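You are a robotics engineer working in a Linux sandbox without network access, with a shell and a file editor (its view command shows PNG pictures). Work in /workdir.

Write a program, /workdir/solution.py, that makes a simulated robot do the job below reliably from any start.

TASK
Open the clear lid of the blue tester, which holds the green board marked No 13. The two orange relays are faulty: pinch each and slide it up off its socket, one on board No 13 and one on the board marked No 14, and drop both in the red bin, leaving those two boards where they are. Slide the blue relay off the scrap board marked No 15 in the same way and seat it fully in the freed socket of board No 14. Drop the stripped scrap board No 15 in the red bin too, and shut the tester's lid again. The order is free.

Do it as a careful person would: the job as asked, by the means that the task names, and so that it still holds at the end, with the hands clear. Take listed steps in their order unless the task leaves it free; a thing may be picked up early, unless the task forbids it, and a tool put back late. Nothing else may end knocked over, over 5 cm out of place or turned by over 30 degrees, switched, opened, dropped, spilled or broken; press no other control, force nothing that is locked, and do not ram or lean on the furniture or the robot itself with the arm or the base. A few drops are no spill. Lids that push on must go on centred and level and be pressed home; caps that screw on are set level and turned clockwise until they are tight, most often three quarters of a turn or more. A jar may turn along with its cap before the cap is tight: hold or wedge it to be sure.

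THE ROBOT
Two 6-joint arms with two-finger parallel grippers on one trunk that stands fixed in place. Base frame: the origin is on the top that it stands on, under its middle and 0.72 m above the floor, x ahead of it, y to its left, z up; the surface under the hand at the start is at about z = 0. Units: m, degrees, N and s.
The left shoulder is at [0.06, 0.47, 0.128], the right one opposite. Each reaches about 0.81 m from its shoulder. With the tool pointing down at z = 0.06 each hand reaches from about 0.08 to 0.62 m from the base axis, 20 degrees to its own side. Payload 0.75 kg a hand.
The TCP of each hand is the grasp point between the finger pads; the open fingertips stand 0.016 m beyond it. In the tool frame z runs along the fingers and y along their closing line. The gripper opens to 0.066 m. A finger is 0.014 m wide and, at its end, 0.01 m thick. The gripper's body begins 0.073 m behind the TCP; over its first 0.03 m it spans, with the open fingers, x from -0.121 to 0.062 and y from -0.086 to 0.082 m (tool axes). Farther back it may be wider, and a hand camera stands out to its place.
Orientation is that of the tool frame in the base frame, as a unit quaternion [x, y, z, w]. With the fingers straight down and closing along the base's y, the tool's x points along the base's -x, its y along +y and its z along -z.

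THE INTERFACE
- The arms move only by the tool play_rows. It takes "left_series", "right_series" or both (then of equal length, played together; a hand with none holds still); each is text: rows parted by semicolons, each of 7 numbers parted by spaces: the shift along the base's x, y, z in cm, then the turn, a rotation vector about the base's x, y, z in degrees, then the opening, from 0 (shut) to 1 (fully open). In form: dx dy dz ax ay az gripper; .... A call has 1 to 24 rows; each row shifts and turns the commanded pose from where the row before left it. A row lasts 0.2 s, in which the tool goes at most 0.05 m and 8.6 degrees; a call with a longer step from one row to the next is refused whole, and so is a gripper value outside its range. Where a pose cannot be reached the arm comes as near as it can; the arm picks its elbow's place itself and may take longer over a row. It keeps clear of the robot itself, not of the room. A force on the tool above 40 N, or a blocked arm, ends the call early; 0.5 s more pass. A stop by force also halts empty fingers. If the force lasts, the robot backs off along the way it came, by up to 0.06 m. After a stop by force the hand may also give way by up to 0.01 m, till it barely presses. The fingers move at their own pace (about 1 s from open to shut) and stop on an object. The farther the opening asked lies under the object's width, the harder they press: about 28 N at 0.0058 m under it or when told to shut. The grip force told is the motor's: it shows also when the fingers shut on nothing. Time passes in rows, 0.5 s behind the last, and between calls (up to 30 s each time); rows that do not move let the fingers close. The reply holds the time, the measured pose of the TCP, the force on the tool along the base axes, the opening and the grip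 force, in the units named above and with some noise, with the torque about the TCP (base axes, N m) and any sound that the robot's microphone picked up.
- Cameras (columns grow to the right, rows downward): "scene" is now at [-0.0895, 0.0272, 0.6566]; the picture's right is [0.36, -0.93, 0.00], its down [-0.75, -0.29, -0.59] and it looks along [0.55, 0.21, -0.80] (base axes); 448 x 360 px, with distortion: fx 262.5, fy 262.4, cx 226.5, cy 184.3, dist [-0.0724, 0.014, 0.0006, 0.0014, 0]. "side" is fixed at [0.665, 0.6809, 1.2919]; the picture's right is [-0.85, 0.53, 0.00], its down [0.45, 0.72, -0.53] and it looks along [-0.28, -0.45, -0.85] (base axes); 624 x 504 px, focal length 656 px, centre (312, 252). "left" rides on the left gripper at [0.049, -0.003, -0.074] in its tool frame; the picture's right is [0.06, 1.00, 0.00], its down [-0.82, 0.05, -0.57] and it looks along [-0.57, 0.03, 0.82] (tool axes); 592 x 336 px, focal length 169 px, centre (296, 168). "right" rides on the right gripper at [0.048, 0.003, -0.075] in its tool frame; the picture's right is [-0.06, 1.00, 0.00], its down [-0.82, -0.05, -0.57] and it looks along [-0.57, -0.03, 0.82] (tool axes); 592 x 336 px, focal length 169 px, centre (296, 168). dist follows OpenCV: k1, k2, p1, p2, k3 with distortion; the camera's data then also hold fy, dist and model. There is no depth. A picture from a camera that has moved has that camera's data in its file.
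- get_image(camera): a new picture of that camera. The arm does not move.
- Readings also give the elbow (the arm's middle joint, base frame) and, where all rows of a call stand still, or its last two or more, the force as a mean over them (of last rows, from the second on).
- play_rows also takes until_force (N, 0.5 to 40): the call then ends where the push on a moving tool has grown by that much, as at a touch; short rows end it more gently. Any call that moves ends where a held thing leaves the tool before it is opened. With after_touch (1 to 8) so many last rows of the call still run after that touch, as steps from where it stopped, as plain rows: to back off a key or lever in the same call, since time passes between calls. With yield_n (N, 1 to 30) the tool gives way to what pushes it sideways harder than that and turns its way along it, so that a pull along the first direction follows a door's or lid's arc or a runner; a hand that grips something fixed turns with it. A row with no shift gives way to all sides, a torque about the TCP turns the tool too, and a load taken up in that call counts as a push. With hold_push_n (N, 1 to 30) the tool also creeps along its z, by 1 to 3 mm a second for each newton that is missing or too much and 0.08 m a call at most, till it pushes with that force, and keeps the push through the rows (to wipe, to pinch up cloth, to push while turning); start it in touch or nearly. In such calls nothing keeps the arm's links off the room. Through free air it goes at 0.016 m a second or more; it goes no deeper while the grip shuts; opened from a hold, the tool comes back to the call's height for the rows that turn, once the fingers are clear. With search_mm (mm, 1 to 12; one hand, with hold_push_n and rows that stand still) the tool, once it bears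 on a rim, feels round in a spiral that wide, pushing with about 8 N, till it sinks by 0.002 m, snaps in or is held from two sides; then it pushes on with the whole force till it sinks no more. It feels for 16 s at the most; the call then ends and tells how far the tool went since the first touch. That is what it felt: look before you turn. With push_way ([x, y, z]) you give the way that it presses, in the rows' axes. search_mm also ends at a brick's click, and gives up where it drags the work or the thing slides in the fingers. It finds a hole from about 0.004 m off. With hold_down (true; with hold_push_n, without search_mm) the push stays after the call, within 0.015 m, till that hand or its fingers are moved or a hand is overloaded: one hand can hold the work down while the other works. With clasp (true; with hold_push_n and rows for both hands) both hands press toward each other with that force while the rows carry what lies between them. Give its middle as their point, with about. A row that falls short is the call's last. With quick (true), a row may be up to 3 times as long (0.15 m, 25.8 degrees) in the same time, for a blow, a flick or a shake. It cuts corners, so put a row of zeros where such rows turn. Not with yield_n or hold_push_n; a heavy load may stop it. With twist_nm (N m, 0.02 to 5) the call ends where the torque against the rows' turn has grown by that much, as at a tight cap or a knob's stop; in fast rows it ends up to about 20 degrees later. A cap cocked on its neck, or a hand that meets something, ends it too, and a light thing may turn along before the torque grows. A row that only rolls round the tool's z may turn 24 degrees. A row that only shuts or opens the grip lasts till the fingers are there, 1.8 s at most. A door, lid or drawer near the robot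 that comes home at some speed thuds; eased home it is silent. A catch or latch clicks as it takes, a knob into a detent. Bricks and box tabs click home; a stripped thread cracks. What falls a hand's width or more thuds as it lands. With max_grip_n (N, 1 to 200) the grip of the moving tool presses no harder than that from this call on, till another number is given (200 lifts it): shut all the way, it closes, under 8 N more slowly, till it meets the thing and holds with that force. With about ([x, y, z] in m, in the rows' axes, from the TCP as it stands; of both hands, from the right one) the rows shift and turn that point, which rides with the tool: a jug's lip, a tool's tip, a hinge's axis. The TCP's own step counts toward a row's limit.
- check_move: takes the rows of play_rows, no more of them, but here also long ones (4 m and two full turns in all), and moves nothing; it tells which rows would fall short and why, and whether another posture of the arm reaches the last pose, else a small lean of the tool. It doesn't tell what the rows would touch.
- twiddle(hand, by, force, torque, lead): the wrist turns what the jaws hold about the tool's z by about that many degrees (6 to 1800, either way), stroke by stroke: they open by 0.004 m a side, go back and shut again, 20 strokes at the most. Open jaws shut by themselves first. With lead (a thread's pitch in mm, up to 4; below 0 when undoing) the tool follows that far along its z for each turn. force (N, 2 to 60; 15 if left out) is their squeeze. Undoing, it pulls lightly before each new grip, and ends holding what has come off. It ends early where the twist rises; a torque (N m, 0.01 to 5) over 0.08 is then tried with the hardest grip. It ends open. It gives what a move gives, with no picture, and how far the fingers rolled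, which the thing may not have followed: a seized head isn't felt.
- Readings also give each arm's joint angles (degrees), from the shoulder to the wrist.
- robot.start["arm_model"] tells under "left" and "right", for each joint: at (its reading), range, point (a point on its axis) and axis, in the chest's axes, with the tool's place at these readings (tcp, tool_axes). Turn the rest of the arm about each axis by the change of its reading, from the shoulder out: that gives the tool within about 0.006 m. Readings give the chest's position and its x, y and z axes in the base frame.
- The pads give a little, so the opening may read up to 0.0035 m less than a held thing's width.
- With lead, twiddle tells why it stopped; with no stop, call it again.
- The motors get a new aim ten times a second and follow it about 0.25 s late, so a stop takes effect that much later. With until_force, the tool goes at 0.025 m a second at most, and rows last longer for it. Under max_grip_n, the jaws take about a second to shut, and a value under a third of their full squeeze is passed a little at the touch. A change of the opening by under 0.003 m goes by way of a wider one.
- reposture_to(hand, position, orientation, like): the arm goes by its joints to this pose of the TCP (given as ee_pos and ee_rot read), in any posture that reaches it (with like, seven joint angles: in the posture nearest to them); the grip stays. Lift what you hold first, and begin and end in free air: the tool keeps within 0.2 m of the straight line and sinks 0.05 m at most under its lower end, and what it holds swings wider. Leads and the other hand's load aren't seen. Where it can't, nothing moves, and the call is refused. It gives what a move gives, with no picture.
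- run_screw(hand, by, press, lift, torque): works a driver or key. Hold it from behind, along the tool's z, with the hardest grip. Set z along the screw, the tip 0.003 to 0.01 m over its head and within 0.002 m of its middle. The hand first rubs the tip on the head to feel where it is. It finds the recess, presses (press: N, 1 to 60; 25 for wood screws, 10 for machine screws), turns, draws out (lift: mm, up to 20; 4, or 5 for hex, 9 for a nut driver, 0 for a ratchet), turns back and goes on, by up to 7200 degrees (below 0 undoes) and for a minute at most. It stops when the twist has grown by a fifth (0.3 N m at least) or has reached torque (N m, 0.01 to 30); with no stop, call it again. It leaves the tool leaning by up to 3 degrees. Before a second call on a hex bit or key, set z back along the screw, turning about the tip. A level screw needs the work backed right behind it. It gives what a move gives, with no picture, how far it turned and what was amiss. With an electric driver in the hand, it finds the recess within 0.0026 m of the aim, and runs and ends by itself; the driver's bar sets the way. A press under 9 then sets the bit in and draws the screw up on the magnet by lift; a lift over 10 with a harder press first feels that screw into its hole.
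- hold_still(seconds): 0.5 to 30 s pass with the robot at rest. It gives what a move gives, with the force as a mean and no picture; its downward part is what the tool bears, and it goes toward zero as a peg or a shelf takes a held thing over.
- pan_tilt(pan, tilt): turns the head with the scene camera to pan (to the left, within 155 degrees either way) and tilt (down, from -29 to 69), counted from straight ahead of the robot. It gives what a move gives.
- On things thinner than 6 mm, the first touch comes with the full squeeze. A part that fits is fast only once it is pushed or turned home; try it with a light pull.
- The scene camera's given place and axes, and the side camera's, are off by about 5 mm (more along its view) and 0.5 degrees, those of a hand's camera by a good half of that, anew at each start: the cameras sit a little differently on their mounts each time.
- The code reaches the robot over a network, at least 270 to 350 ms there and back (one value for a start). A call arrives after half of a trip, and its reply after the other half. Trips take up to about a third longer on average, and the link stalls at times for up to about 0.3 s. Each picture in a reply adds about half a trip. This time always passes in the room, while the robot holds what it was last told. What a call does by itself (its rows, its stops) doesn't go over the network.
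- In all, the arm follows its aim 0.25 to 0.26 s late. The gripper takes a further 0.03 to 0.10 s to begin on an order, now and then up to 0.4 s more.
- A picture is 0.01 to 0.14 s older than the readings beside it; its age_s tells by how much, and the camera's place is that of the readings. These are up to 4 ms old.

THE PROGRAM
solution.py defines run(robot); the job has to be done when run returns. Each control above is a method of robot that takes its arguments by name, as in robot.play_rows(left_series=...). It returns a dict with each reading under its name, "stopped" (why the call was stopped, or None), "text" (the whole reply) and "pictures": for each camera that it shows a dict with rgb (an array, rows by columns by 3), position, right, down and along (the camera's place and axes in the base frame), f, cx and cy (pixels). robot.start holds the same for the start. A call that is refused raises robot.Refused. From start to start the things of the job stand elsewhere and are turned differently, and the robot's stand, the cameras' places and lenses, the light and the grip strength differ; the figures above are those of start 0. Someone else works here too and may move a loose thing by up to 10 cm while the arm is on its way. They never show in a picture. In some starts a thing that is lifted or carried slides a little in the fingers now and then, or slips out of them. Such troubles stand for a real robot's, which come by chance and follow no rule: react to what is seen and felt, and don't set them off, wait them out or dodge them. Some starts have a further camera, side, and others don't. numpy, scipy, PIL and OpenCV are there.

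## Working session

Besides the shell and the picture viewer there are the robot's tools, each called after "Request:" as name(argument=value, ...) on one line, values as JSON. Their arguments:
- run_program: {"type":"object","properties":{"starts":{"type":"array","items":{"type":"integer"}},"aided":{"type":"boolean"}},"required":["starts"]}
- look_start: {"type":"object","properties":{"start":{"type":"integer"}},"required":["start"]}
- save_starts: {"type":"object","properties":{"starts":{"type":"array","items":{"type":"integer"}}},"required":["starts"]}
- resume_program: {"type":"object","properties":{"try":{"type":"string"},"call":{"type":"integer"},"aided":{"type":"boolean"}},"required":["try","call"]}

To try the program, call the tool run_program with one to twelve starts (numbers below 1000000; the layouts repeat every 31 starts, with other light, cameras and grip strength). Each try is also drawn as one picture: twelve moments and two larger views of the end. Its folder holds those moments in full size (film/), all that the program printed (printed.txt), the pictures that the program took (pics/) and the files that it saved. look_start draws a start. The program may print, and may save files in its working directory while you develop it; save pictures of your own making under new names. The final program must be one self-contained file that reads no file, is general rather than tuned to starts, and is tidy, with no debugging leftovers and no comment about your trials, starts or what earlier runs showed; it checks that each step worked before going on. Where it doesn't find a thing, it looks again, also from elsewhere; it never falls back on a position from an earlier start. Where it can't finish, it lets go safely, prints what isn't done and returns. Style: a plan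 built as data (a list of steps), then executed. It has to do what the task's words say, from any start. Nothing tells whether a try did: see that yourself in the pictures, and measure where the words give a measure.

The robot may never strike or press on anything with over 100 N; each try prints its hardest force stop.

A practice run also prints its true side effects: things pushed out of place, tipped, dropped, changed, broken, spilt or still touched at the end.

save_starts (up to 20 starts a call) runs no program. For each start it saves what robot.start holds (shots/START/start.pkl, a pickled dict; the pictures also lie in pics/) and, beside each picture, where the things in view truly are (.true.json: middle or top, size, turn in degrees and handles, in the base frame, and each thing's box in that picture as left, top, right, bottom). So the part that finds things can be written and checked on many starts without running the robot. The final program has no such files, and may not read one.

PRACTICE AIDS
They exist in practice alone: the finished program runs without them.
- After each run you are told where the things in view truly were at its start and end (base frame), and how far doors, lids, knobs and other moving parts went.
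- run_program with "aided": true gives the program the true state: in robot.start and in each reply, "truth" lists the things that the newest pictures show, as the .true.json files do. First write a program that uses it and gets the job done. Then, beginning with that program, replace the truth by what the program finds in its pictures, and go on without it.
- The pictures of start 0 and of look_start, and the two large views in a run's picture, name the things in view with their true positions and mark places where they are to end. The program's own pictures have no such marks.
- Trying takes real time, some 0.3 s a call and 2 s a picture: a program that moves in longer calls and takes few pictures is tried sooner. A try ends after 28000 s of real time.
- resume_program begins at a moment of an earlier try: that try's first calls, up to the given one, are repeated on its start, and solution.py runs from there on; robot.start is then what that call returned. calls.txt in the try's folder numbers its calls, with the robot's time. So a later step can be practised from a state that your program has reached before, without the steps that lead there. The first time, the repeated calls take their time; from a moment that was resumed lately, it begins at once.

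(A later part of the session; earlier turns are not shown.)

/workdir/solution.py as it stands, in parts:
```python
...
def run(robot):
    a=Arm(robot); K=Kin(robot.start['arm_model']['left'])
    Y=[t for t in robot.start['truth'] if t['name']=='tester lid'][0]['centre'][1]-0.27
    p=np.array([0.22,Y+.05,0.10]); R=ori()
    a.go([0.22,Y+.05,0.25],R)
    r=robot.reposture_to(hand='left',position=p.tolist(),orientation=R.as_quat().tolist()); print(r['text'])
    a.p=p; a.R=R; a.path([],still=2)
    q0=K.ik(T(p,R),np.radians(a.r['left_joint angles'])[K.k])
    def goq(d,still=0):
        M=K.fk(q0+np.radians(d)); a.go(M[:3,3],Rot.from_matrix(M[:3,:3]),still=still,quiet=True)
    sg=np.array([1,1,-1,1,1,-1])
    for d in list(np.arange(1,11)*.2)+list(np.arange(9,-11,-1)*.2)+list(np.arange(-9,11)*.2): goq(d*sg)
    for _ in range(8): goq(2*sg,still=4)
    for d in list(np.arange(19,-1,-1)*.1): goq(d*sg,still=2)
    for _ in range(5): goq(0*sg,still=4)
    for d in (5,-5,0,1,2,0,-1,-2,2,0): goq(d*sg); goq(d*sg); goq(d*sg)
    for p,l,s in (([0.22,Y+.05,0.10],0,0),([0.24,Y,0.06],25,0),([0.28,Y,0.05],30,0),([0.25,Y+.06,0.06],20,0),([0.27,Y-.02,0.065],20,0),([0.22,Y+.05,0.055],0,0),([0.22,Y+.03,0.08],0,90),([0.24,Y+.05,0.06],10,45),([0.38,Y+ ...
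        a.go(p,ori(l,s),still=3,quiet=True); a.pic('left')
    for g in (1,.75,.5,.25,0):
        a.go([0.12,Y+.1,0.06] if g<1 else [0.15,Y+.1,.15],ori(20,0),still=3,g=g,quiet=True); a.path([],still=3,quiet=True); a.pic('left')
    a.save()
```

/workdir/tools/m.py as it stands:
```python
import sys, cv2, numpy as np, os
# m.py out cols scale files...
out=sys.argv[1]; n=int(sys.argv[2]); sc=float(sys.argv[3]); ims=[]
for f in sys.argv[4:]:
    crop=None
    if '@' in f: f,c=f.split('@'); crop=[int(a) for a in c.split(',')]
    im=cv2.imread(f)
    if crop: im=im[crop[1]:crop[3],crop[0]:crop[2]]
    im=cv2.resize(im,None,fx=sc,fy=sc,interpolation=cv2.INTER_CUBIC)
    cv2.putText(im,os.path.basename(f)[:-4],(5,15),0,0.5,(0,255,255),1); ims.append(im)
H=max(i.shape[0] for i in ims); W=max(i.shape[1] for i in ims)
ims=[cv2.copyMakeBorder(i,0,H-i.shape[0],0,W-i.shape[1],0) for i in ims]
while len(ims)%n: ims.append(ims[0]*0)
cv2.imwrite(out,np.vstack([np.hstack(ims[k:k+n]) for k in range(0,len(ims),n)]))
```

View /workdir/view/b.png

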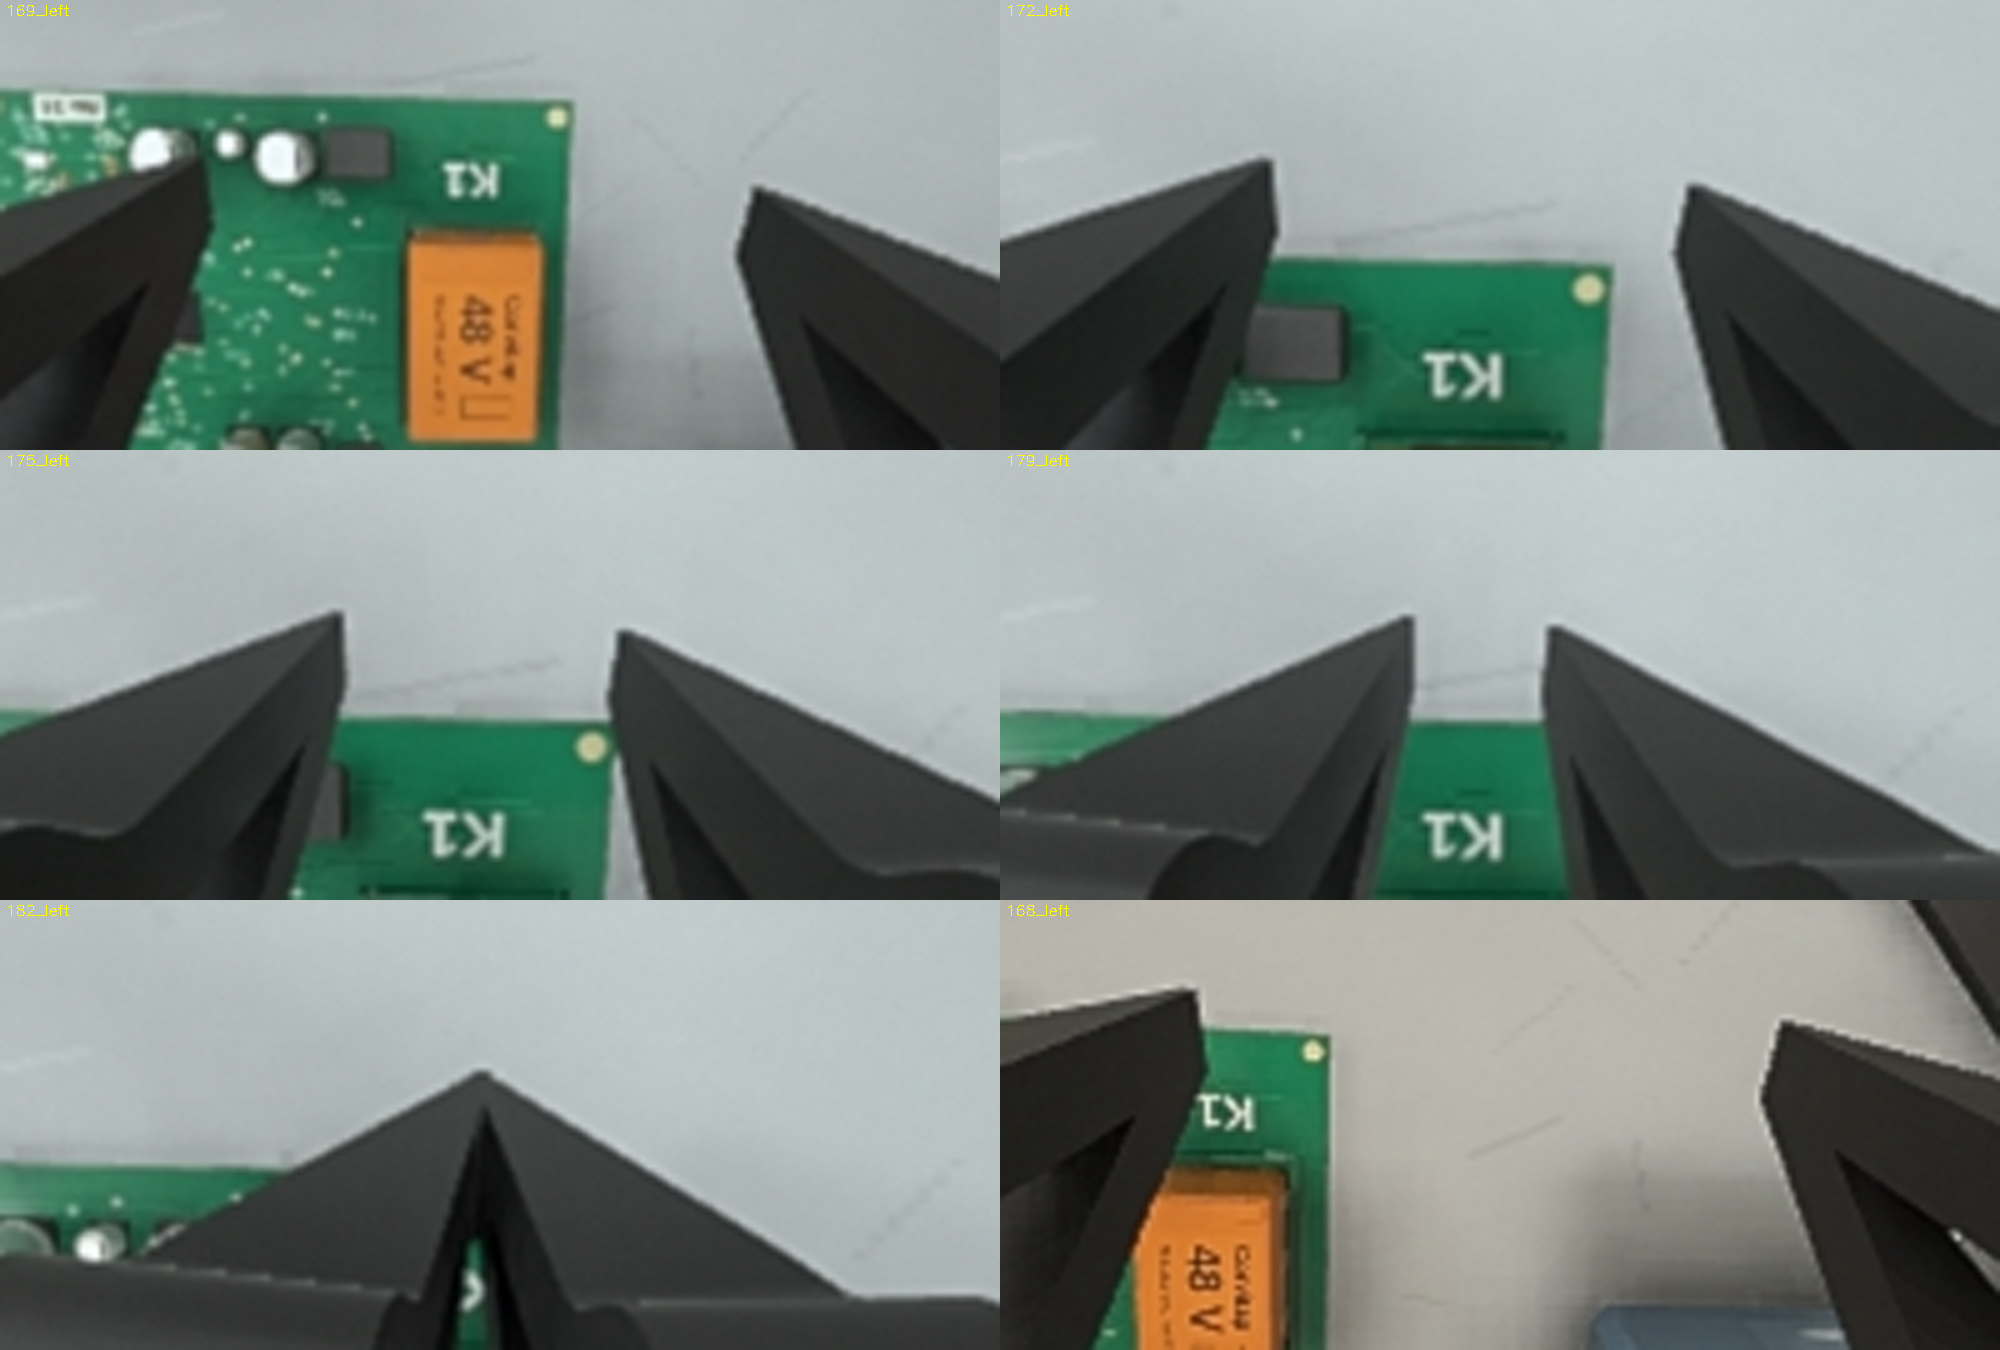

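```bash
cd /workdir; P=runs/005_start0/pics; ls $P/*left.png | wc -l; python3 tools/m.py view/b.png 4 0.8 $(ls $P/*left.png | sed -n '2,21p')
```

```text
37
```

View /workdir/view/b.png

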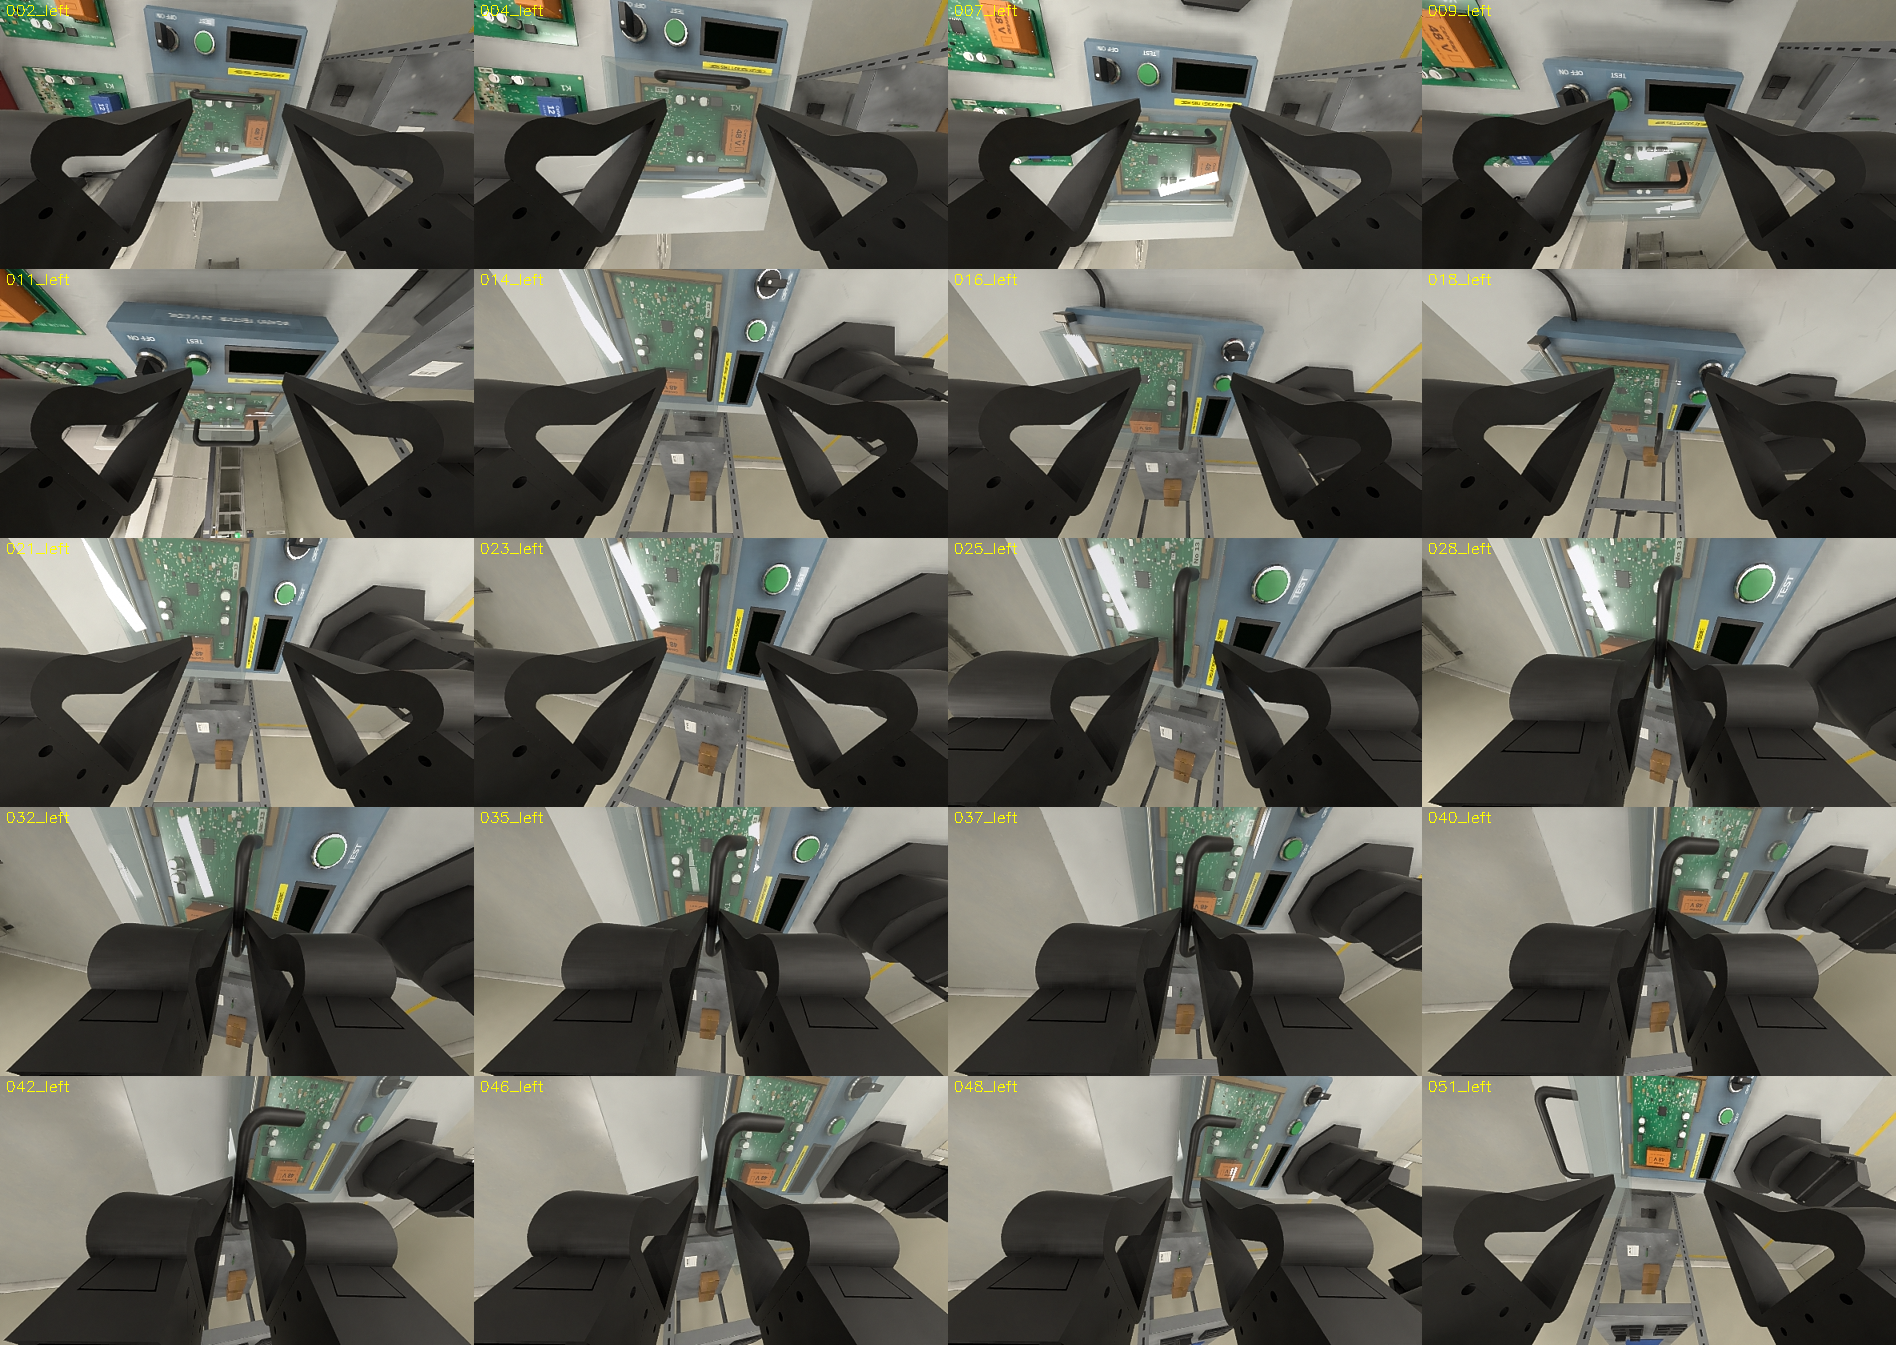

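```bash
mkdir -p /workdir/src; cd /workdir; cat > src/a_head.py <<'E'
"""Relay repair at the tester bench, done with the left arm.

Lengths are in metres, angles in degrees and poses are 4x4 matrices in the base frame. The scene
camera tells roughly where things lie; the hand camera measures each one just before it is touched.
"""
import itertools

import cv2
import numpy as np
from scipy.ndimage import map_coordinates
from scipy.optimize import least_squares
from scipy.spatial import cKDTree
from scipy.spatial.transform import Rotation

# Shapes. A board's frame lies under its middle, with y along it toward the relay's socket.
BOARD_HALF = np.array([0.059, 0.079])
BOARD_TOP = 0.0016
BOARD_DOTS = 0.001 * np.array([
    (-34.3, 58.4), (-41.2, 45.8), (1.8, 24.7), (37.2, 22.9), (34.5, 21.5), (-25.4, 20.9),
    (26.5, 19.1), (-31.6, 16.4), (0.4, 15.5), (-17.4, 14.6), (22.1, 14.0), (-11.8, 12.3),
    (-53.9, 12.0), (15.2, 11.6), (36.1, 11.1), (-6.2, 5.6), (-6.9, 2.3), (10.9, -0.2),
    (-10.5, -0.6), (17.1, -0.7), (5.3, -7.6), (-19.5, -9.4), (-11.6, -9.5), (-53.0, -9.7),
    (22.1, -10.7), (15.3, -11.2), (3.8, -12.5), (-0.8, -16.6), (8.8, -17.3), (-51.3, -17.7),
    (-26.0, -18.6), (-3.0, -20.0), (23.6, -22.5), (16.0, -24.6), (42.3, -29.1), (30.4, -30.9),
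    (-19.2, -31.0), (14.0, -32.1), (25.2, -32.7), (-16.7, -34.1), (32.7, -34.3), (41.6, -34.3),
    (29.1, -39.1), (-18.6, -39.7), (-50.7, -39.8), (12.2, -40.2), (-26.0, -41.5), (-10.5, -41.7),
    (21.9, -41.8), (-35.2, -42.1), (47.7, -45.1), (-1.1, -45.7), (-50.2, -47.4), (-25.6, -49.7),
    (-37.4, -50.3), (14.8, -50.3), (4.6, -50.9), (-14.5, -51.4), (24.7, -51.7), (40.9, -52.2),
    (-47.6, -56.3), (26.7, -61.0), (35.0, -61.8), (17.4, -62.4), (-3.9, -62.8), (-35.8, -63.6),
    (42.7, -64.3), (-28.3, -64.7), (-11.8, -66.5), (-53.9, -68.3), (26.5, -71.4), (-21.5, -71.8),
    (46.2, -72.3), (-35.4, -72.9), (-45.9, -74.1), (-3.3, -75.4), (-28.1, -75.4), (6.9, -76.0)])
BOARD_PADS = np.array([(-0.055, -0.075), (-0.055, 0.075), (0.055, -0.075), (0.055, 0.075)])
RELAY_HALF = np.array([0.025, 0.016, 0.015])
RELAY_SEAT = np.array([0.002, 0.052, 0.0166])
CORNERS = np.array(list(itertools.product((-1, 1), repeat=3)))

E
cat > src/b_vision.py <<'E'

# ---------------------------------------------------------------- geometry

inv = np.linalg.inv
norm = np.linalg.norm


def frame(shift=(0, 0, 0), turn=(0, 0, 0)):
    """The pose with this shift and this rotation vector."""
    pose = np.eye(4)
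    pose[:3, :3] = cv2.Rodrigues(np.radians(np.array(turn, float)))[0]
    pose[:3, 3] = shift
    return pose


def placed(pose, points):
    return np.asarray(points) @ pose[:3, :3].T + pose[:3, 3]


def turn_of(pose):
    return Rotation.from_matrix(pose[:3, :3]).as_rotvec(degrees=True)


def heading(pose):
    return np.degrees(np.arctan2(pose[1, 0], pose[0, 0]))


def at_height(points, z):
    return np.column_stack([points, np.full(len(points), z)])


# ---------------------------------------------------------------- vision

def blur(image, sigma):
    return cv2.GaussianBlur(image, (0, 0), sigma)


def tint(rgb, colour):
    """How strongly each pixel has this colour, whatever its brightness: above 0 where it has."""
    r, g, b = np.moveaxis(rgb, -1, 0)
    excess = {"green": np.minimum(g - r, 2.5 * (g - b)) - 0.08 * g,
              "red": r - np.maximum(g, b) - 3 * np.abs(g - b) - 0.15 * r,
              "orange": np.minimum(r - g, 2 * (g - b)) - 0.25 * r,
              "blue": b - g - 0.22 * b}[colour]
    return excess / (rgb.max(-1) + 20)


class View:
    """A picture together with the pose of the camera that took it."""

    def __init__(self, picture):
        self.rgb = picture["rgb"].astype(np.float32)
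        self.focal = np.array([picture["f"], picture.get("fy", picture["f"])])
        self.centre = np.array([picture["cx"], picture["cy"]]) - 0.5
        self.dist = picture.get("dist")
        axes = np.column_stack([picture["right"], picture["down"], picture["along"]])
        self.camera = frame(picture["position"], Rotation.from_matrix(axes).as_rotvec(degrees=True))

    def project(self, points):
        """The pixels (column, row) at which these points show."""
        local = placed(inv(self.camera), points)
        x, y = np.moveaxis(local[..., :2] / np.maximum(local[..., 2:], 1e-3), -1, 0)
        if self.dist is not None:
            k1, k2, p1, p2, k3 = self.dist
            r = np.minimum(x * x + y * y, 2.5)
            gain = 1 + r * (k1 + r * (k2 + r * k3))
            x, y = (x * gain + 2 * p1 * x * y + p2 * (r + 2 * x * x),
                    y * gain + 2 * p2 * x * y + p1 * (r + 2 * y * y))
        return np.stack([x, y], -1) * self.focal + self.centre

    def flat(self, plane, half, step):
        """The picture redrawn on a plane's xy, and the place in that plane of each cell."""
        cells = np.stack(np.meshgrid(*(np.arange(-h, h, step) for h in half), [0.0], indexing="ij"), -1)[:, :, 0]
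        pixels = self.project(placed(plane, cells)).clip(-9, 9999).astype(np.float32)
        return cv2.remap(self.rgb, pixels, None, cv2.INTER_CUBIC).clip(0, 255), cells[..., :2]


def sample(image, pixels):
    return map_coordinates(image, [pixels[..., 1], pixels[..., 0]], order=1, cval=np.nan)


def adjust(pose, misfit, spread, scale, first=None):
    """The pose that makes misfit(pose) small, held to the first guess by spread (m, degrees)."""
    first = pose if first is None else first
    spread = np.array(spread, float)
    offset = inv(first) @ pose

    def moved(x):
        return first @ frame(*(x * spread).reshape(2, 3))

    def cost(x):
        error = misfit(moved(x)) / scale
        return np.concatenate([np.sign(error) * np.sqrt(np.log1p(error ** 2)), x])

    return moved(least_squares(cost, np.r_[offset[:3, 3], turn_of(offset)] / spread, max_nfev=25).x)


def bright_spots(image, cells, size):
    """Where round bright spots of this radius lie on green, strongest first."""
    step = cells[0, 1, 1] - cells[0, 0, 1]
    s = blur(image[..., 0], 0.7 * size / step) - blur(image[..., 0], 1.6 * size / step)
    around = blur(image, 4 * size / step)
    peak = (s == cv2.dilate(s, np.ones((7, 7)))) & (s > 1.5) & (around[..., 1] > around[..., 0] + 8)
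    i, j = np.nonzero(np.pad(peak[1:-1, 1:-1], 1))
    gi, gj = (s[i + 1, j] - s[i - 1, j]) / 2, (s[i, j + 1] - s[i, j - 1]) / 2
    ii, jj = s[i + 1, j] + s[i - 1, j] - 2 * s[i, j], s[i, j + 1] + s[i, j - 1] - 2 * s[i, j]
    ij = (s[i + 1, j + 1] + s[i - 1, j - 1] - s[i + 1, j - 1] - s[i - 1, j + 1]) / 4
    det = ii * jj - ij ** 2
    spots = cells[i, j] - step * np.column_stack([jj * gi - ij * gj, ii * gj - ij * gi]) / (det[:, None] + 1e-9)
    is_round = det > 0.15 * (ii + jj) ** 2
    return spots[is_round][np.argsort(-s[i, j][is_round])]


def likely_layings(spots, reach, turn):
    """The shifts, turns and scales that lay most of a board's dots on these spots."""
    weight = 1 / np.sqrt(cKDTree(spots).query_ball_point(spots, 0.006, return_length=True))
    edges = np.arange(-reach, reach, 0.0007)
    found = []
    for angle, scale in itertools.product(np.arange(-turn, turn + 1, 2.0), np.arange(0.92, 1.09, 0.027)):
        laid = scale * BOARD_DOTS @ frame(turn=(0, 0, angle))[:2, :2].T
        gaps = (spots[:, None] - laid).reshape(-1, 2)
        bins = ((gaps + reach) / 0.0007).astype(int)
        inside = (np.abs(gaps) < reach - 0.0007).all(1)
        votes = np.bincount(bins[inside] @ (len(edges), 1), np.repeat(weight, len(laid))[inside], len(edges) ** 2)
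        votes = votes.reshape(len(edges), -1)
        votes = blur(votes, 1.2) - blur(votes, 5)
        i, j = np.unravel_index(votes.argmax(), votes.shape)
        found.append((votes[i, j], edges[[i, j]] + 0.00035 + scale * np.zeros(2), angle, scale))
    return [laying[1:] for laying in sorted(found, key=lambda laying: -laying[0])[:4]]


def match_marks(view, board, first, groups, radii):
    """Fits the board's marks to the spots seen; gives its pose and the number of marks that agree."""
    for radius in radii:
        points, pixels = [], []
        for marks, seen in groups:
            if len(seen):
                marks = at_height(marks, BOARD_TOP)
                shown = view.project(placed(board, marks))
                size = norm(view.project(placed(board, marks + (0, radius, 0))) - shown, axis=1)
                gap, nearest = cKDTree(seen).query(shown)
                points.append(marks[gap < size])
                pixels.append(seen[nearest[gap < size]])
        points, pixels = np.concatenate(points), np.concatenate(pixels)
        if len(points) < 8:
            return board, 0
        board = adjust(board, lambda pose: (view.project(placed(pose, points)) - pixels).ravel(),
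                       (0.05, 0.05, 0.01, 3, 3, 20), max(0.2, 300 * radius), first)
    return board, int((norm(view.project(placed(board, points)) - pixels, axis=1) < 0.45).sum())


def fit_board(view, guess, reach=0.035, turn=12):
    """A board's pose from the dots and corner pads printed on it, or None."""
    def marks_seen(board, margin):
        top = board @ frame((0, 0, BOARD_TOP))
        image, cells = view.flat(top, BOARD_HALF + margin, 0.0003)
        dots, pads = bright_spots(image, cells, 0.00056)[:450], bright_spots(image, cells, 0.0016)[:60]
        return dots, [(marks, view.project(placed(top, at_height(spots, 0))))
                      for marks, spots in ((BOARD_DOTS, dots), (BOARD_PADS, pads))]

    dots, groups = marks_seen(guess, reach)
    if len(dots) < 20:
        return None
    fits = []
    for shift, angle, scale in likely_layings(dots, reach, turn):
        board = guess @ frame((*shift, 0), (0, 0, angle))
        board[:3, 3] += (view.camera[:3, 3] - board[:3, 3]) * (1 - 1 / scale)
        fits.append(match_marks(view, board, board, groups, (0.002, 0.002, 0.0014, 0.001)))
    board = max(fits, key=lambda fit: fit[1])[0]
    board, count = match_marks(view, board, board, marks_seen(board, 0.003)[1], (0.001, 0.001, 0.0006))
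    fit_board.count = count
    return board if count >= 18 else None
E
cat > tools/build.sh <<'E'
#!/bin/bash
cd /workdir; cat src/[a-y]_*.py > solution.py; cp solution.py tools/sol.py
if [ -n "$1" ]; then cat "$1" >> solution.py; fi
E
chmod +x tools/build.sh; tools/build.sh
cat > tools/tb.py <<'E'
from sol import *
import pickle,time,sys
np.set_printoptions(precision=2,suppress=True,linewidth=200)
rng=np.random.default_rng(0)
for run in sys.argv[1:]:
  for i,r in enumerate(pickle.load(open(f'runs/{run}/log.pkl','rb'))):
    if 'left' not in r['pictures']: continue
    v=View(r['pictures']['left']); e=np.array(r['read']['left_ee_pos'])
    bs=[t for t in r['truth'] if t['name']=='circuit board' and t['tilt']<5]
    if not bs: continue
    b=min(bs,key=lambda t:norm(np.array(t['centre'])-e))
    B=frame([*b['centre'][:2],b['foot_top_z'][0]],(0,0,b['yaw']+90))
    G=B@frame([*rng.uniform(-.012,.012,2),0],(0,0,rng.uniform(-6,6)))
    t=time.time(); fit_board.count=-1; F=fit_board(v,G); t=time.time()-t
    if F is None: print(run,i,e,B[:3,3],'FAIL',fit_board.count); continue
    D=B@inv(F); print(run,i,e,B[:3,3],fit_board.count,(placed(D,e)-e)*1000,turn_of(D),round(t,1))
E
python3 tools/tb.py 004_start0 005_start0 006_start3
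```

```text
004_start0 0 [0.22 0.2  0.06] [0.22 0.15 0.  ] FAIL 14
004_start0 1 [0.22 0.2  0.03] [0.22 0.15 0.  ] FAIL 11
004_start0 2 [0.22 0.2  0.03] [0.22 0.15 0.  ] 47 [9.24 0.23 2.45] [ 2.29 -0.9  -0.4 ] 0.9
004_start0 3 [0.22 0.21 0.03] [0.22 0.15 0.  ] FAIL 7
004_start0 4 [0.22 0.21 0.04] [0.22 0.16 0.  ] FAIL 8
004_start0 5 [0.22 0.21 0.05] [0.22 0.16 0.  ] 21 [12.02  2.71 -0.13] [ 0.   0.  -0.5] 1.0
004_start0 6 [0.22 0.2  0.09] [0.22 0.16 0.  ] FAIL 16
004_start0 7 [0.22 0.2  0.19] [0.22 0.16 0.  ] 41 [19.2  11.32 -0.26] [0.   0.   0.23] 1.1
004_start0 8 [ 0.31 -0.03  0.18] [0.38 0.15 0.  ] FAIL -1
004_start0 10 [ 0.31 -0.03  0.18] [0.38 0.15 0.  ] FAIL -1
004_start0 12 [0.22 0.2  0.1 ] [0.22 0.16 0.  ] 23 [13.31  5.89 -0.18] [0.   0.   0.38] 1.1
004_start0 13 [0.22 0.2  0.05] [0.22 0.16 0.  ] FAIL 11
004_start0 14 [0.22 0.21 0.04] [0.22 0.16 0.  ] FAIL 11
004_start0 15 [0.19 0.2  0.05] [0.22 0.16 0.  ] FAIL 13
004_start0 16 [0.22 0.15 0.07] [0.22 0.16 0.  ] 27 [10.8   5.92 -0.15] [ 0.   0.  -0.7] 1.0
004_start0 17 [0.24 0.15 0.06] [0.22 0.16 0.  ] FAIL 15
004_start0 18 [0.25 0.12 0.06] [0.22 0.16 0.  ] FAIL 14
004_start0 19 [0.38 0.2  0.08] [0.38 0.15 0.  ] FAIL 15
004_start0 20 [0.38 0.2  0.03] [0.38 0.15 0.  ] FAIL 6
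004_start0 21 [0.38 0.2  0.02] [0.38 0.15 0.  ] FAIL 4
004_start0 22 [0.38 0.2  0.04] [0.38 0.16 0.  ] FAIL 9
004_start0 23 [0.22 0.2  0.05] [0.22 0.16 0.  ] FAIL 10
004_start0 24 [0.22 0.2  0.04] [0.22 0.16 0.  ] FAIL 16
004_start0 25 [0.22 0.2  0.03] [0.22 0.16 0.  ] FAIL 8
004_start0 26 [0.22 0.2  0.03] [0.22 0.16 0.  ] 47 [9.63 0.2  2.3 ] [ 2.26 -0.96 -0.53] 1.1
004_start0 27 [0.22 0.2  0.1 ] [0.22 0.16 0.  ] 19 [14.52  6.5  -0.18] [0.   0.   0.06] 1.1
005_start0 0 [0.33 0.42 0.2 ] [0.39 0.42 0.05] 28 [ 3.41 13.77 -0.23] [0.   0.   0.91] 1.0
005_start0 1 [0.36 0.42 0.17] [0.39 0.42 0.05] 30 [ 4.54 10.84 -0.2 ] [0.   0.   0.57] 0.9
005_start0 2 [0.3  0.42 0.17] [0.39 0.42 0.05] 22 [ 6.87 13.42 -5.42] [ 0.    0.   -0.53] 0.9
005_start0 3 [0.25 0.42 0.14] [0.39 0.42 0.05] FAIL 11
005_start0 4 [0.22 0.42 0.12] [0.39 0.42 0.05] FAIL 0
005_start0 5 [0.33 0.39 0.2 ] [0.39 0.42 0.05] 27 [ 1.23 17.38  5.88] [0.   0.   0.51] 0.9
005_start0 6 [0.33 0.33 0.17] [0.39 0.42 0.05] FAIL 15
005_start0 7 [0.33 0.28 0.14] [0.39 0.42 0.05] FAIL 0
005_start0 8 [0.33 0.4  0.19] [0.39 0.42 0.05] 77 [2.85 7.84 2.78] [3.43 0.41 1.32] 0.9
005_start0 9 [0.31 0.42 0.18] [0.39 0.42 0.05] 26 [ 2.25 14.23 -0.2 ] [0.   0.   0.83] 0.8
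005_start0 10 [0.32 0.42 0.14] [0.39 0.42 0.05] FAIL 13
005_start0 11 [0.32 0.42 0.14] [0.39 0.42 0.05] 22 [ 2.25 11.76 -0.16] [ 0.    0.   -0.19] 0.9
005_start0 14 [0.33 0.42 0.16] [0.39 0.42 0.05] 24 [ 1.3  11.87 -0.18] [0.   0.   0.85] 0.8
005_start0 15 [0.37 0.42 0.2 ] [0.39 0.42 0.05] 27 [ 0.66 15.11 -0.22] [0.  0.  1.2] 0.8
005_start0 16 [0.42 0.42 0.22] [0.39 0.42 0.05] 23 [-0.89 17.01 -0.25] [-0.    0.    2.41] 0.8
005_start0 17 [0.48 0.42 0.23] [0.39 0.42 0.05] 51 [2.55 3.15 2.85] [3.99 0.98 1.98] 1.1
005_start0 18 [0.51 0.42 0.23] [0.39 0.42 0.05] 20 [-0.92 19.46  6.57] [0.   0.   4.51] 0.8
005_start0 21 [0.51 0.42 0.22] [0.39 0.42 0.05] FAIL 16
005_start0 22 [0.53 0.42 0.26] [0.39 0.42 0.05] 18 [-5.14 17.55 -0.28] [-0.    0.    4.54] 1.0
005_start0 23 [0.4  0.42 0.31] [0.39 0.42 0.05] 54 [-2.06 20.45 -0.33] [0.   0.   2.48] 1.0
005_start0 26 [0.28 0.42 0.24] [0.39 0.42 0.05] FAIL 15
005_start0 27 [0.29 0.45 0.16] [0.39 0.42 0.05] FAIL 16
005_start0 28 [0.3  0.47 0.14] [0.39 0.42 0.05] FAIL 12
005_start0 29 [0.33 0.47 0.13] [0.39 0.42 0.05] FAIL 15
005_start0 30 [0.36 0.47 0.11] [0.39 0.42 0.05] FAIL 14
005_start0 32 [0.37 0.47 0.08] [0.39 0.42 0.05] FAIL 8
005_start0 35 [0.37 0.48 0.08] [0.39 0.42 0.05] FAIL 5Traceback (most recent call last):
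  File "/workdir/tools/tb.py", line 14, in <module>
    t=time.time(); fit_board.count=-1; F=fit_board(v,G); t=time.time()-t
                                         ~~~~~~~~~^^^^^
  File "/workdir/tools/sol.py", line 201, in fit_board
    for shift, angle, scale in likely_layings(dots, reach, turn):
                               ~~~~~~~~~~~~~~^^^^^^^^^^^^^^^^^^^
  File "/workdir/tools/sol.py", line 162, in likely_layings
    votes = blur(votes, 1.2) - blur(votes, 5)
            ~~~~^^^^^^^^^^^^
  File "/workdir/tools/sol.py", line 71, in blur
    return cv2.GaussianBlur(image, (0, 0), sigma)
           ~~~~~~~~~~~~~~~~^^^^^^^^^^^^^^^^^^^^^^
cv2.error: OpenCV(4.12.0) /io/opencv/modules/imgproc/src/filter.simd.hpp:2998: error: (-213:The function/feature is not implemented) Unsupported combination of source format (=4), and buffer format (=5) in function 'getLinearRowFilter'
```

```bash
cd /workdir; python3 - <<'E'
import re
s=open('src/b_vision.py').read()
a=s.index('def adjust('); b=s.index('def bright_spots')
s=s[:a]+'''def adjust(pose, misfit, spread, scale, first):
    """The pose that makes most of misfit(pose) small, held to the first guess by spread (m, degrees)."""
    def moved(x):
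        return first @ frame(*(x * spread).reshape(2, 3))

    offset = inv(first) @ pose
    x = np.r_[offset[:3, 3], turn_of(offset)] / spread
    for _ in range(5):
        error = misfit(moved(x)) / scale
        slope = np.array([misfit(moved(x + 1e-3 * axis)) / scale - error for axis in np.eye(6)]) / 1e-3
        weighted = slope / (1 + error ** 2)
        x -= np.linalg.solve(weighted @ slope.T + np.eye(6), weighted @ error + x)
    return moved(x)


'''+s[b:]
s=s.replace("votes = votes.reshape(len(edges), -1)","votes = votes.reshape(len(edges), -1).astype(np.float32)").replace(" + scale * np.zeros(2)","")
open('src/b_vision.py','w').write(s)
E
sed -i '/least_squares/d' src/a_head.py; tools/build.sh; python3 tools/tb.py 004_start0 005_start0 006_start3 | cut -d_ -f2
```

```text
start0 0 [0.22 0.2  0.06] [0.22 0.15 0.  ] 64 [10.17  0.69  2.89] [ 2.33 -1.09 -0.07] 1.0
start0 1 [0.22 0.2  0.03] [0.22 0.15 0.  ] 47 [ 9.1  -0.04  2.12] [ 2.2  -0.92 -0.33] 0.7
start0 2 [0.22 0.2  0.03] [0.22 0.15 0.  ] 47 [9.24 0.23 2.45] [ 2.29 -0.91 -0.4 ] 0.8
start0 3 [0.22 0.21 0.03] [0.22 0.15 0.  ] 46 [ 9.5  -0.    2.23] [ 2.21 -1.01 -0.46] 0.9
start0 4 [0.22 0.21 0.04] [0.22 0.16 0.  ] 50 [10.09  0.38  2.12] [ 2.25 -1.08 -0.45] 1.0
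start0 5 [0.22 0.21 0.05] [0.22 0.16 0.  ] 63 [10.75  0.86  2.54] [ 2.32 -1.15 -0.33] 0.9
start0 6 [0.22 0.2  0.09] [0.22 0.16 0.  ] 73 [11.33  1.36  3.05] [ 2.43 -1.33  0.03] 1.0
start0 7 [0.22 0.2  0.19] [0.22 0.16 0.  ] 73 [12.73  2.73  3.83] [ 2.6 -1.6  1.1] 1.2
start0 8 [ 0.31 -0.03  0.18] [0.38 0.15 0.  ] FAIL -1
start0 10 [ 0.31 -0.03  0.18] [0.38 0.15 0.  ] FAIL -1
start0 12 [0.22 0.2  0.1 ] [0.22 0.16 0.  ] 77 [11.17  1.16  3.14] [ 2.53 -1.42  0.19] 1.2
start0 13 [0.22 0.2  0.05] [0.22 0.16 0.  ] 53 [9.94 0.48 2.18] [ 2.22 -1.01 -0.43] 1.1
start0 14 [0.22 0.21 0.04] [0.22 0.16 0.  ] 51 [8.83 2.24 0.12] [ 3.07 -0.68 -0.81] 1.2
start0 15 [0.19 0.2  0.05] [0.22 0.16 0.  ] 61 [11.04 -5.45  8.45] [ 0.04 -2.04 -0.24] 1.1
start0 16 [0.22 0.15 0.07] [0.22 0.16 0.  ] 70 [9.27 1.96 0.41] [ 3.1  -1.01 -0.44] 1.2
start0 17 [0.24 0.15 0.06] [0.22 0.16 0.  ] 70 [ 7.86  2.92 -1.3 ] [ 3.62 -0.74 -0.8 ] 1.1
start0 18 [0.25 0.12 0.06] [0.22 0.16 0.  ] 65 [ 9.65 -0.33  2.67] [ 2.28 -1.46  0.03] 1.2
start0 19 [0.38 0.2  0.08] [0.38 0.15 0.  ] 58 [8.14 0.6  1.87] [ 3.07 -0.5   0.39] 1.2
start0 20 [0.38 0.2  0.03] [0.38 0.15 0.  ] 39 [ 7.24 -0.31  1.5 ] [ 2.95 -0.36 -0.  ] 1.1
start0 21 [0.38 0.2  0.02] [0.38 0.15 0.  ] 36 [ 7.58 -0.32  1.38] [ 2.91 -0.37 -0.15] 1.0
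start0 22 [0.38 0.2  0.04] [0.38 0.16 0.  ] 44 [8.   0.55 1.32] [ 3.07 -0.51  0.32] 1.2
start0 23 [0.22 0.2  0.05] [0.22 0.16 0.  ] 63 [10.32  0.77  2.57] [ 2.32 -1.11 -0.31] 1.1
start0 24 [0.22 0.2  0.04] [0.22 0.16 0.  ] 50 [9.82 0.58 2.48] [ 2.28 -1.03 -0.44] 1.0
start0 25 [0.22 0.2  0.03] [0.22 0.16 0.  ] 47 [9.55 0.15 2.39] [ 2.26 -0.93 -0.48] 1.2
start0 26 [0.22 0.2  0.03] [0.22 0.16 0.  ] 47 [9.65 0.19 2.21] [ 2.22 -0.98 -0.54] 1.1
start0 27 [0.22 0.2  0.1 ] [0.22 0.16 0.  ] 77 [11.48  1.5   3.14] [ 2.56 -1.48  0.23] 1.2
start0 0 [0.33 0.42 0.2 ] [0.39 0.42 0.05] 51 [6.48 4.89 1.71] [3.24 1.08 1.12] 0.9
start0 1 [0.36 0.42 0.17] [0.39 0.42 0.05] 66 [6.51 1.86 1.47] [4.45 1.13 0.79] 1.0
start0 2 [0.3  0.42 0.17] [0.39 0.42 0.05] 56 [7.11 3.85 1.43] [4.13 1.24 0.56] 1.0
start0 3 [0.25 0.42 0.14] [0.39 0.42 0.05] 43 [5.39 4.04 0.36] [3.47 0.05 0.91] 1.1
start0 4 [0.22 0.42 0.12] [0.39 0.42 0.05] FAIL 11
start0 5 [0.33 0.39 0.2 ] [0.39 0.42 0.05] 77 [2.79 7.99 3.21] [3.41 0.29 1.36] 0.8
start0 6 [0.33 0.33 0.17] [0.39 0.42 0.05] 54 [4.65 6.8  2.43] [ 3.42 -0.21  1.17] 0.8
start0 7 [0.33 0.28 0.14] [0.39 0.42 0.05] 34 [6.83 5.19 5.89] [ 3.05 -1.69  1.08] 0.9
start0 8 [0.33 0.4  0.19] [0.39 0.42 0.05] 77 [2.78 7.61 2.79] [3.52 0.39 1.33] 1.2
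start0 9 [0.31 0.42 0.18] [0.39 0.42 0.05] 55 [2.23 7.33 2.29] [2.92 0.24 1.12] 1.2
start0 10 [0.32 0.42 0.14] [0.39 0.42 0.05] 48 [2.46 6.73 2.28] [2.67 0.51 0.73] 1.0
start0 11 [0.32 0.42 0.14] [0.39 0.42 0.05] 50 [2.51 6.35 1.96] [2.51 0.49 0.72] 1.0
start0 14 [0.33 0.42 0.16] [0.39 0.42 0.05] 44 [2.52 6.62 2.64] [2.89 0.61 0.92] 0.9
start0 15 [0.37 0.42 0.2 ] [0.39 0.42 0.05] 51 [2.34 6.74 2.83] [3.19 0.77 1.33] 1.2
start0 16 [0.42 0.42 0.22] [0.39 0.42 0.05] 51 [3.17 6.28 2.18] [3.33 1.04 1.69] 0.9
start0 17 [0.48 0.42 0.23] [0.39 0.42 0.05] 51 [2.84 2.62 2.73] [4.15 1.07 1.95] 0.9
start0 18 [0.51 0.42 0.23] [0.39 0.42 0.05] 48 [3.08 3.26 2.58] [3.75 1.26 2.47] 1.0
start0 21 [0.51 0.42 0.22] [0.39 0.42 0.05] 49 [2.59 3.49 2.51] [3.8  1.09 2.38] 1.2
start0 22 [0.53 0.42 0.26] [0.39 0.42 0.05] 45 [1.88 1.61 2.36] [3.44 1.1  3.13] 1.1
start0 23 [0.4  0.42 0.31] [0.39 0.42 0.05] 73 [5.18 4.03 3.05] [3.77 1.53 2.47] 1.1
start0 26 [0.28 0.42 0.24] [0.39 0.42 0.05] 31 [8.77 1.4  4.84] [4.26 1.63 2.24] 0.9
start0 27 [0.29 0.45 0.16] [0.39 0.42 0.05] 39 [5.46 2.72 2.75] [3.66 1.28 0.98] 1.2
start0 28 [0.3  0.47 0.14] [0.39 0.42 0.05] 28 [3.75 1.13 2.22] [2.95 1.36 0.91] 1.2
start0 29 [0.33 0.47 0.13] [0.39 0.42 0.05] 53 [ 4.11 -2.61  1.61] [ 1.69  1.69 -0.1 ] 0.9
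start0 30 [0.36 0.47 0.11] [0.39 0.42 0.05] 65 [ 4.4 -4.6  1.6] [ 1.54  1.55 -0.44] 1.2
start0 32 [0.37 0.47 0.08] [0.39 0.42 0.05] 32 [ 4.55 -6.95  0.85] [ 1.06  1.62 -0.95] 0.9
start0 35 [0.37 0.48 0.08] [0.39 0.42 0.05] 32 [ 4.39 -6.76  1.21] [ 1.14  1.56 -0.68] 0.7
start0 36 [0.37 0.47 0.1 ] [0.38 0.15 0.  ] FAIL 0
start0 37 [ 0.29 -0.02  0.15] [ 0.25 -0.05  0.12] 36 [ 5.01 -3.63  0.21] [4.58 0.39 1.28] 1.1
start0 39 [ 0.29 -0.02  0.15] [0.22 0.15 0.  ] FAIL -1
start0 40 [0.33 0.17 0.1 ] [0.38 0.15 0.  ] 49 [4.33 5.93 2.62] [ 2.68 -1.28  0.55] 1.0
start0 41 [0.33 0.16 0.06] [0.38 0.15 0.  ] 52 [4.09 4.98 2.72] [ 2.55 -1.1   0.25] 1.2
start0 42 [0.33 0.15 0.02] [0.38 0.15 0.  ] 38 [3.2  5.06 2.19] [ 2.42 -1.02 -0.11] 1.2
start0 44 [0.33 0.15 0.02] [0.38 0.15 0.  ] 41 [3.16 4.76 1.99] [ 2.33 -0.72 -0.13] 1.2
start0 45 [0.32 0.16 0.05] [0.37 0.15 0.03] 43 [ 4.11  5.5  -0.41] [ 0.95 -1.36  0.09] 1.2
start0 48 [0.32 0.16 0.08] [0.37 0.15 0.  ] 56 [5.12 5.39 3.03] [ 2.71 -1.23  0.8 ] 1.2
start3 0 [0.22 0.25 0.1 ] [0.22 0.2  0.  ] 68 [-2.53 -4.31  3.53] [ 0.34 -0.35 -2.45] 1.0
start3 1 [0.24 0.2  0.06] [0.22 0.2  0.  ] 70 [-2.06 -3.36  2.72] [-0.24 -0.29 -2.41] 1.0
start3 2 [0.28 0.2  0.05] [0.22 0.2  0.  ] 71 [-1.76 -3.61  2.5 ] [-0.2  -0.27 -2.35] 0.9
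start3 3 [0.25 0.26 0.05] [0.22 0.2  0.  ] 61 [-1.77 -2.87  2.5 ] [-0.01 -0.22 -2.52] 1.0
start3 4 [0.27 0.18 0.06] [0.22 0.2  0.  ] 72 [-2.17 -4.18  2.57] [ 0.01 -0.22 -2.4 ] 1.0
start3 5 [0.22 0.25 0.05] [0.22 0.2  0.  ] 56 [-2.71 -4.66  2.7 ] [ 0.23 -0.32 -2.62] 0.8
start3 6 [0.22 0.23 0.07] [0.22 0.2  0.  ] 46 [ 2.91 -6.17  2.79] [-0.23 -0.48 -2.53] 0.8
start3 7 [0.24 0.25 0.06] [0.22 0.2  0.  ] 57 [-0.6  -5.43  2.78] [ 0.01 -0.66 -2.57] 0.8
start3 8 [0.38 0.25 0.08] [0.38 0.2  0.  ] 55 [-3.12 -4.06  2.73] [ 0.72 -0.25 -2.41] 1.0
start3 9 [0.4  0.2  0.06] [0.38 0.2  0.  ] 64 [-2.82 -4.03  2.47] [ 0.41 -0.2  -2.36] 1.0
start3 10 [0.36 0.23 0.07] [0.38 0.2  0.  ] 46 [ 2.1  -5.9   2.44] [ 0.29 -0.66 -2.46] 1.2
start3 11 [0.15 0.3  0.15] [0.22 0.2  0.  ] FAIL 10
start3 12 [0.12 0.3  0.06] [0.22 0.2  0.  ] FAIL 0
start3 13 [0.12 0.3  0.06] [0.22 0.2  0.  ] FAIL 0
start3 14 [0.12 0.3  0.06] [0.22 0.2  0.  ] FAIL 0
start3 15 [0.12 0.3  0.06] [0.22 0.2  0.  ] 35 [-2.46 -2.96  2.98] [-0.26 -0.43 -2.53] 0.9
```

```bash
cd /workdir; python3 tools/m.py view/b.png 2 1.6 runs/004_start0/pics/026_left.png shots/0/pics/000_side.png@150,110,450,320 shots/2/pics/000_left.png shots/5/pics/000_left.png;  python3 tools/m.py view/c.png 4 2.2 $(for s in 1 2 3 4 5 6 7 8; do echo shots/$s/pics/000_scene.png@180,100,400,300; done); ls shots/0/pics
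```

```text
000_left.json
000_left.png
000_left.true.json
000_right.json
000_right.png
000_right.true.json
000_scene.json
000_scene.png
000_scene.true.json
000_side.json
000_side.png
000_side.true.json
```

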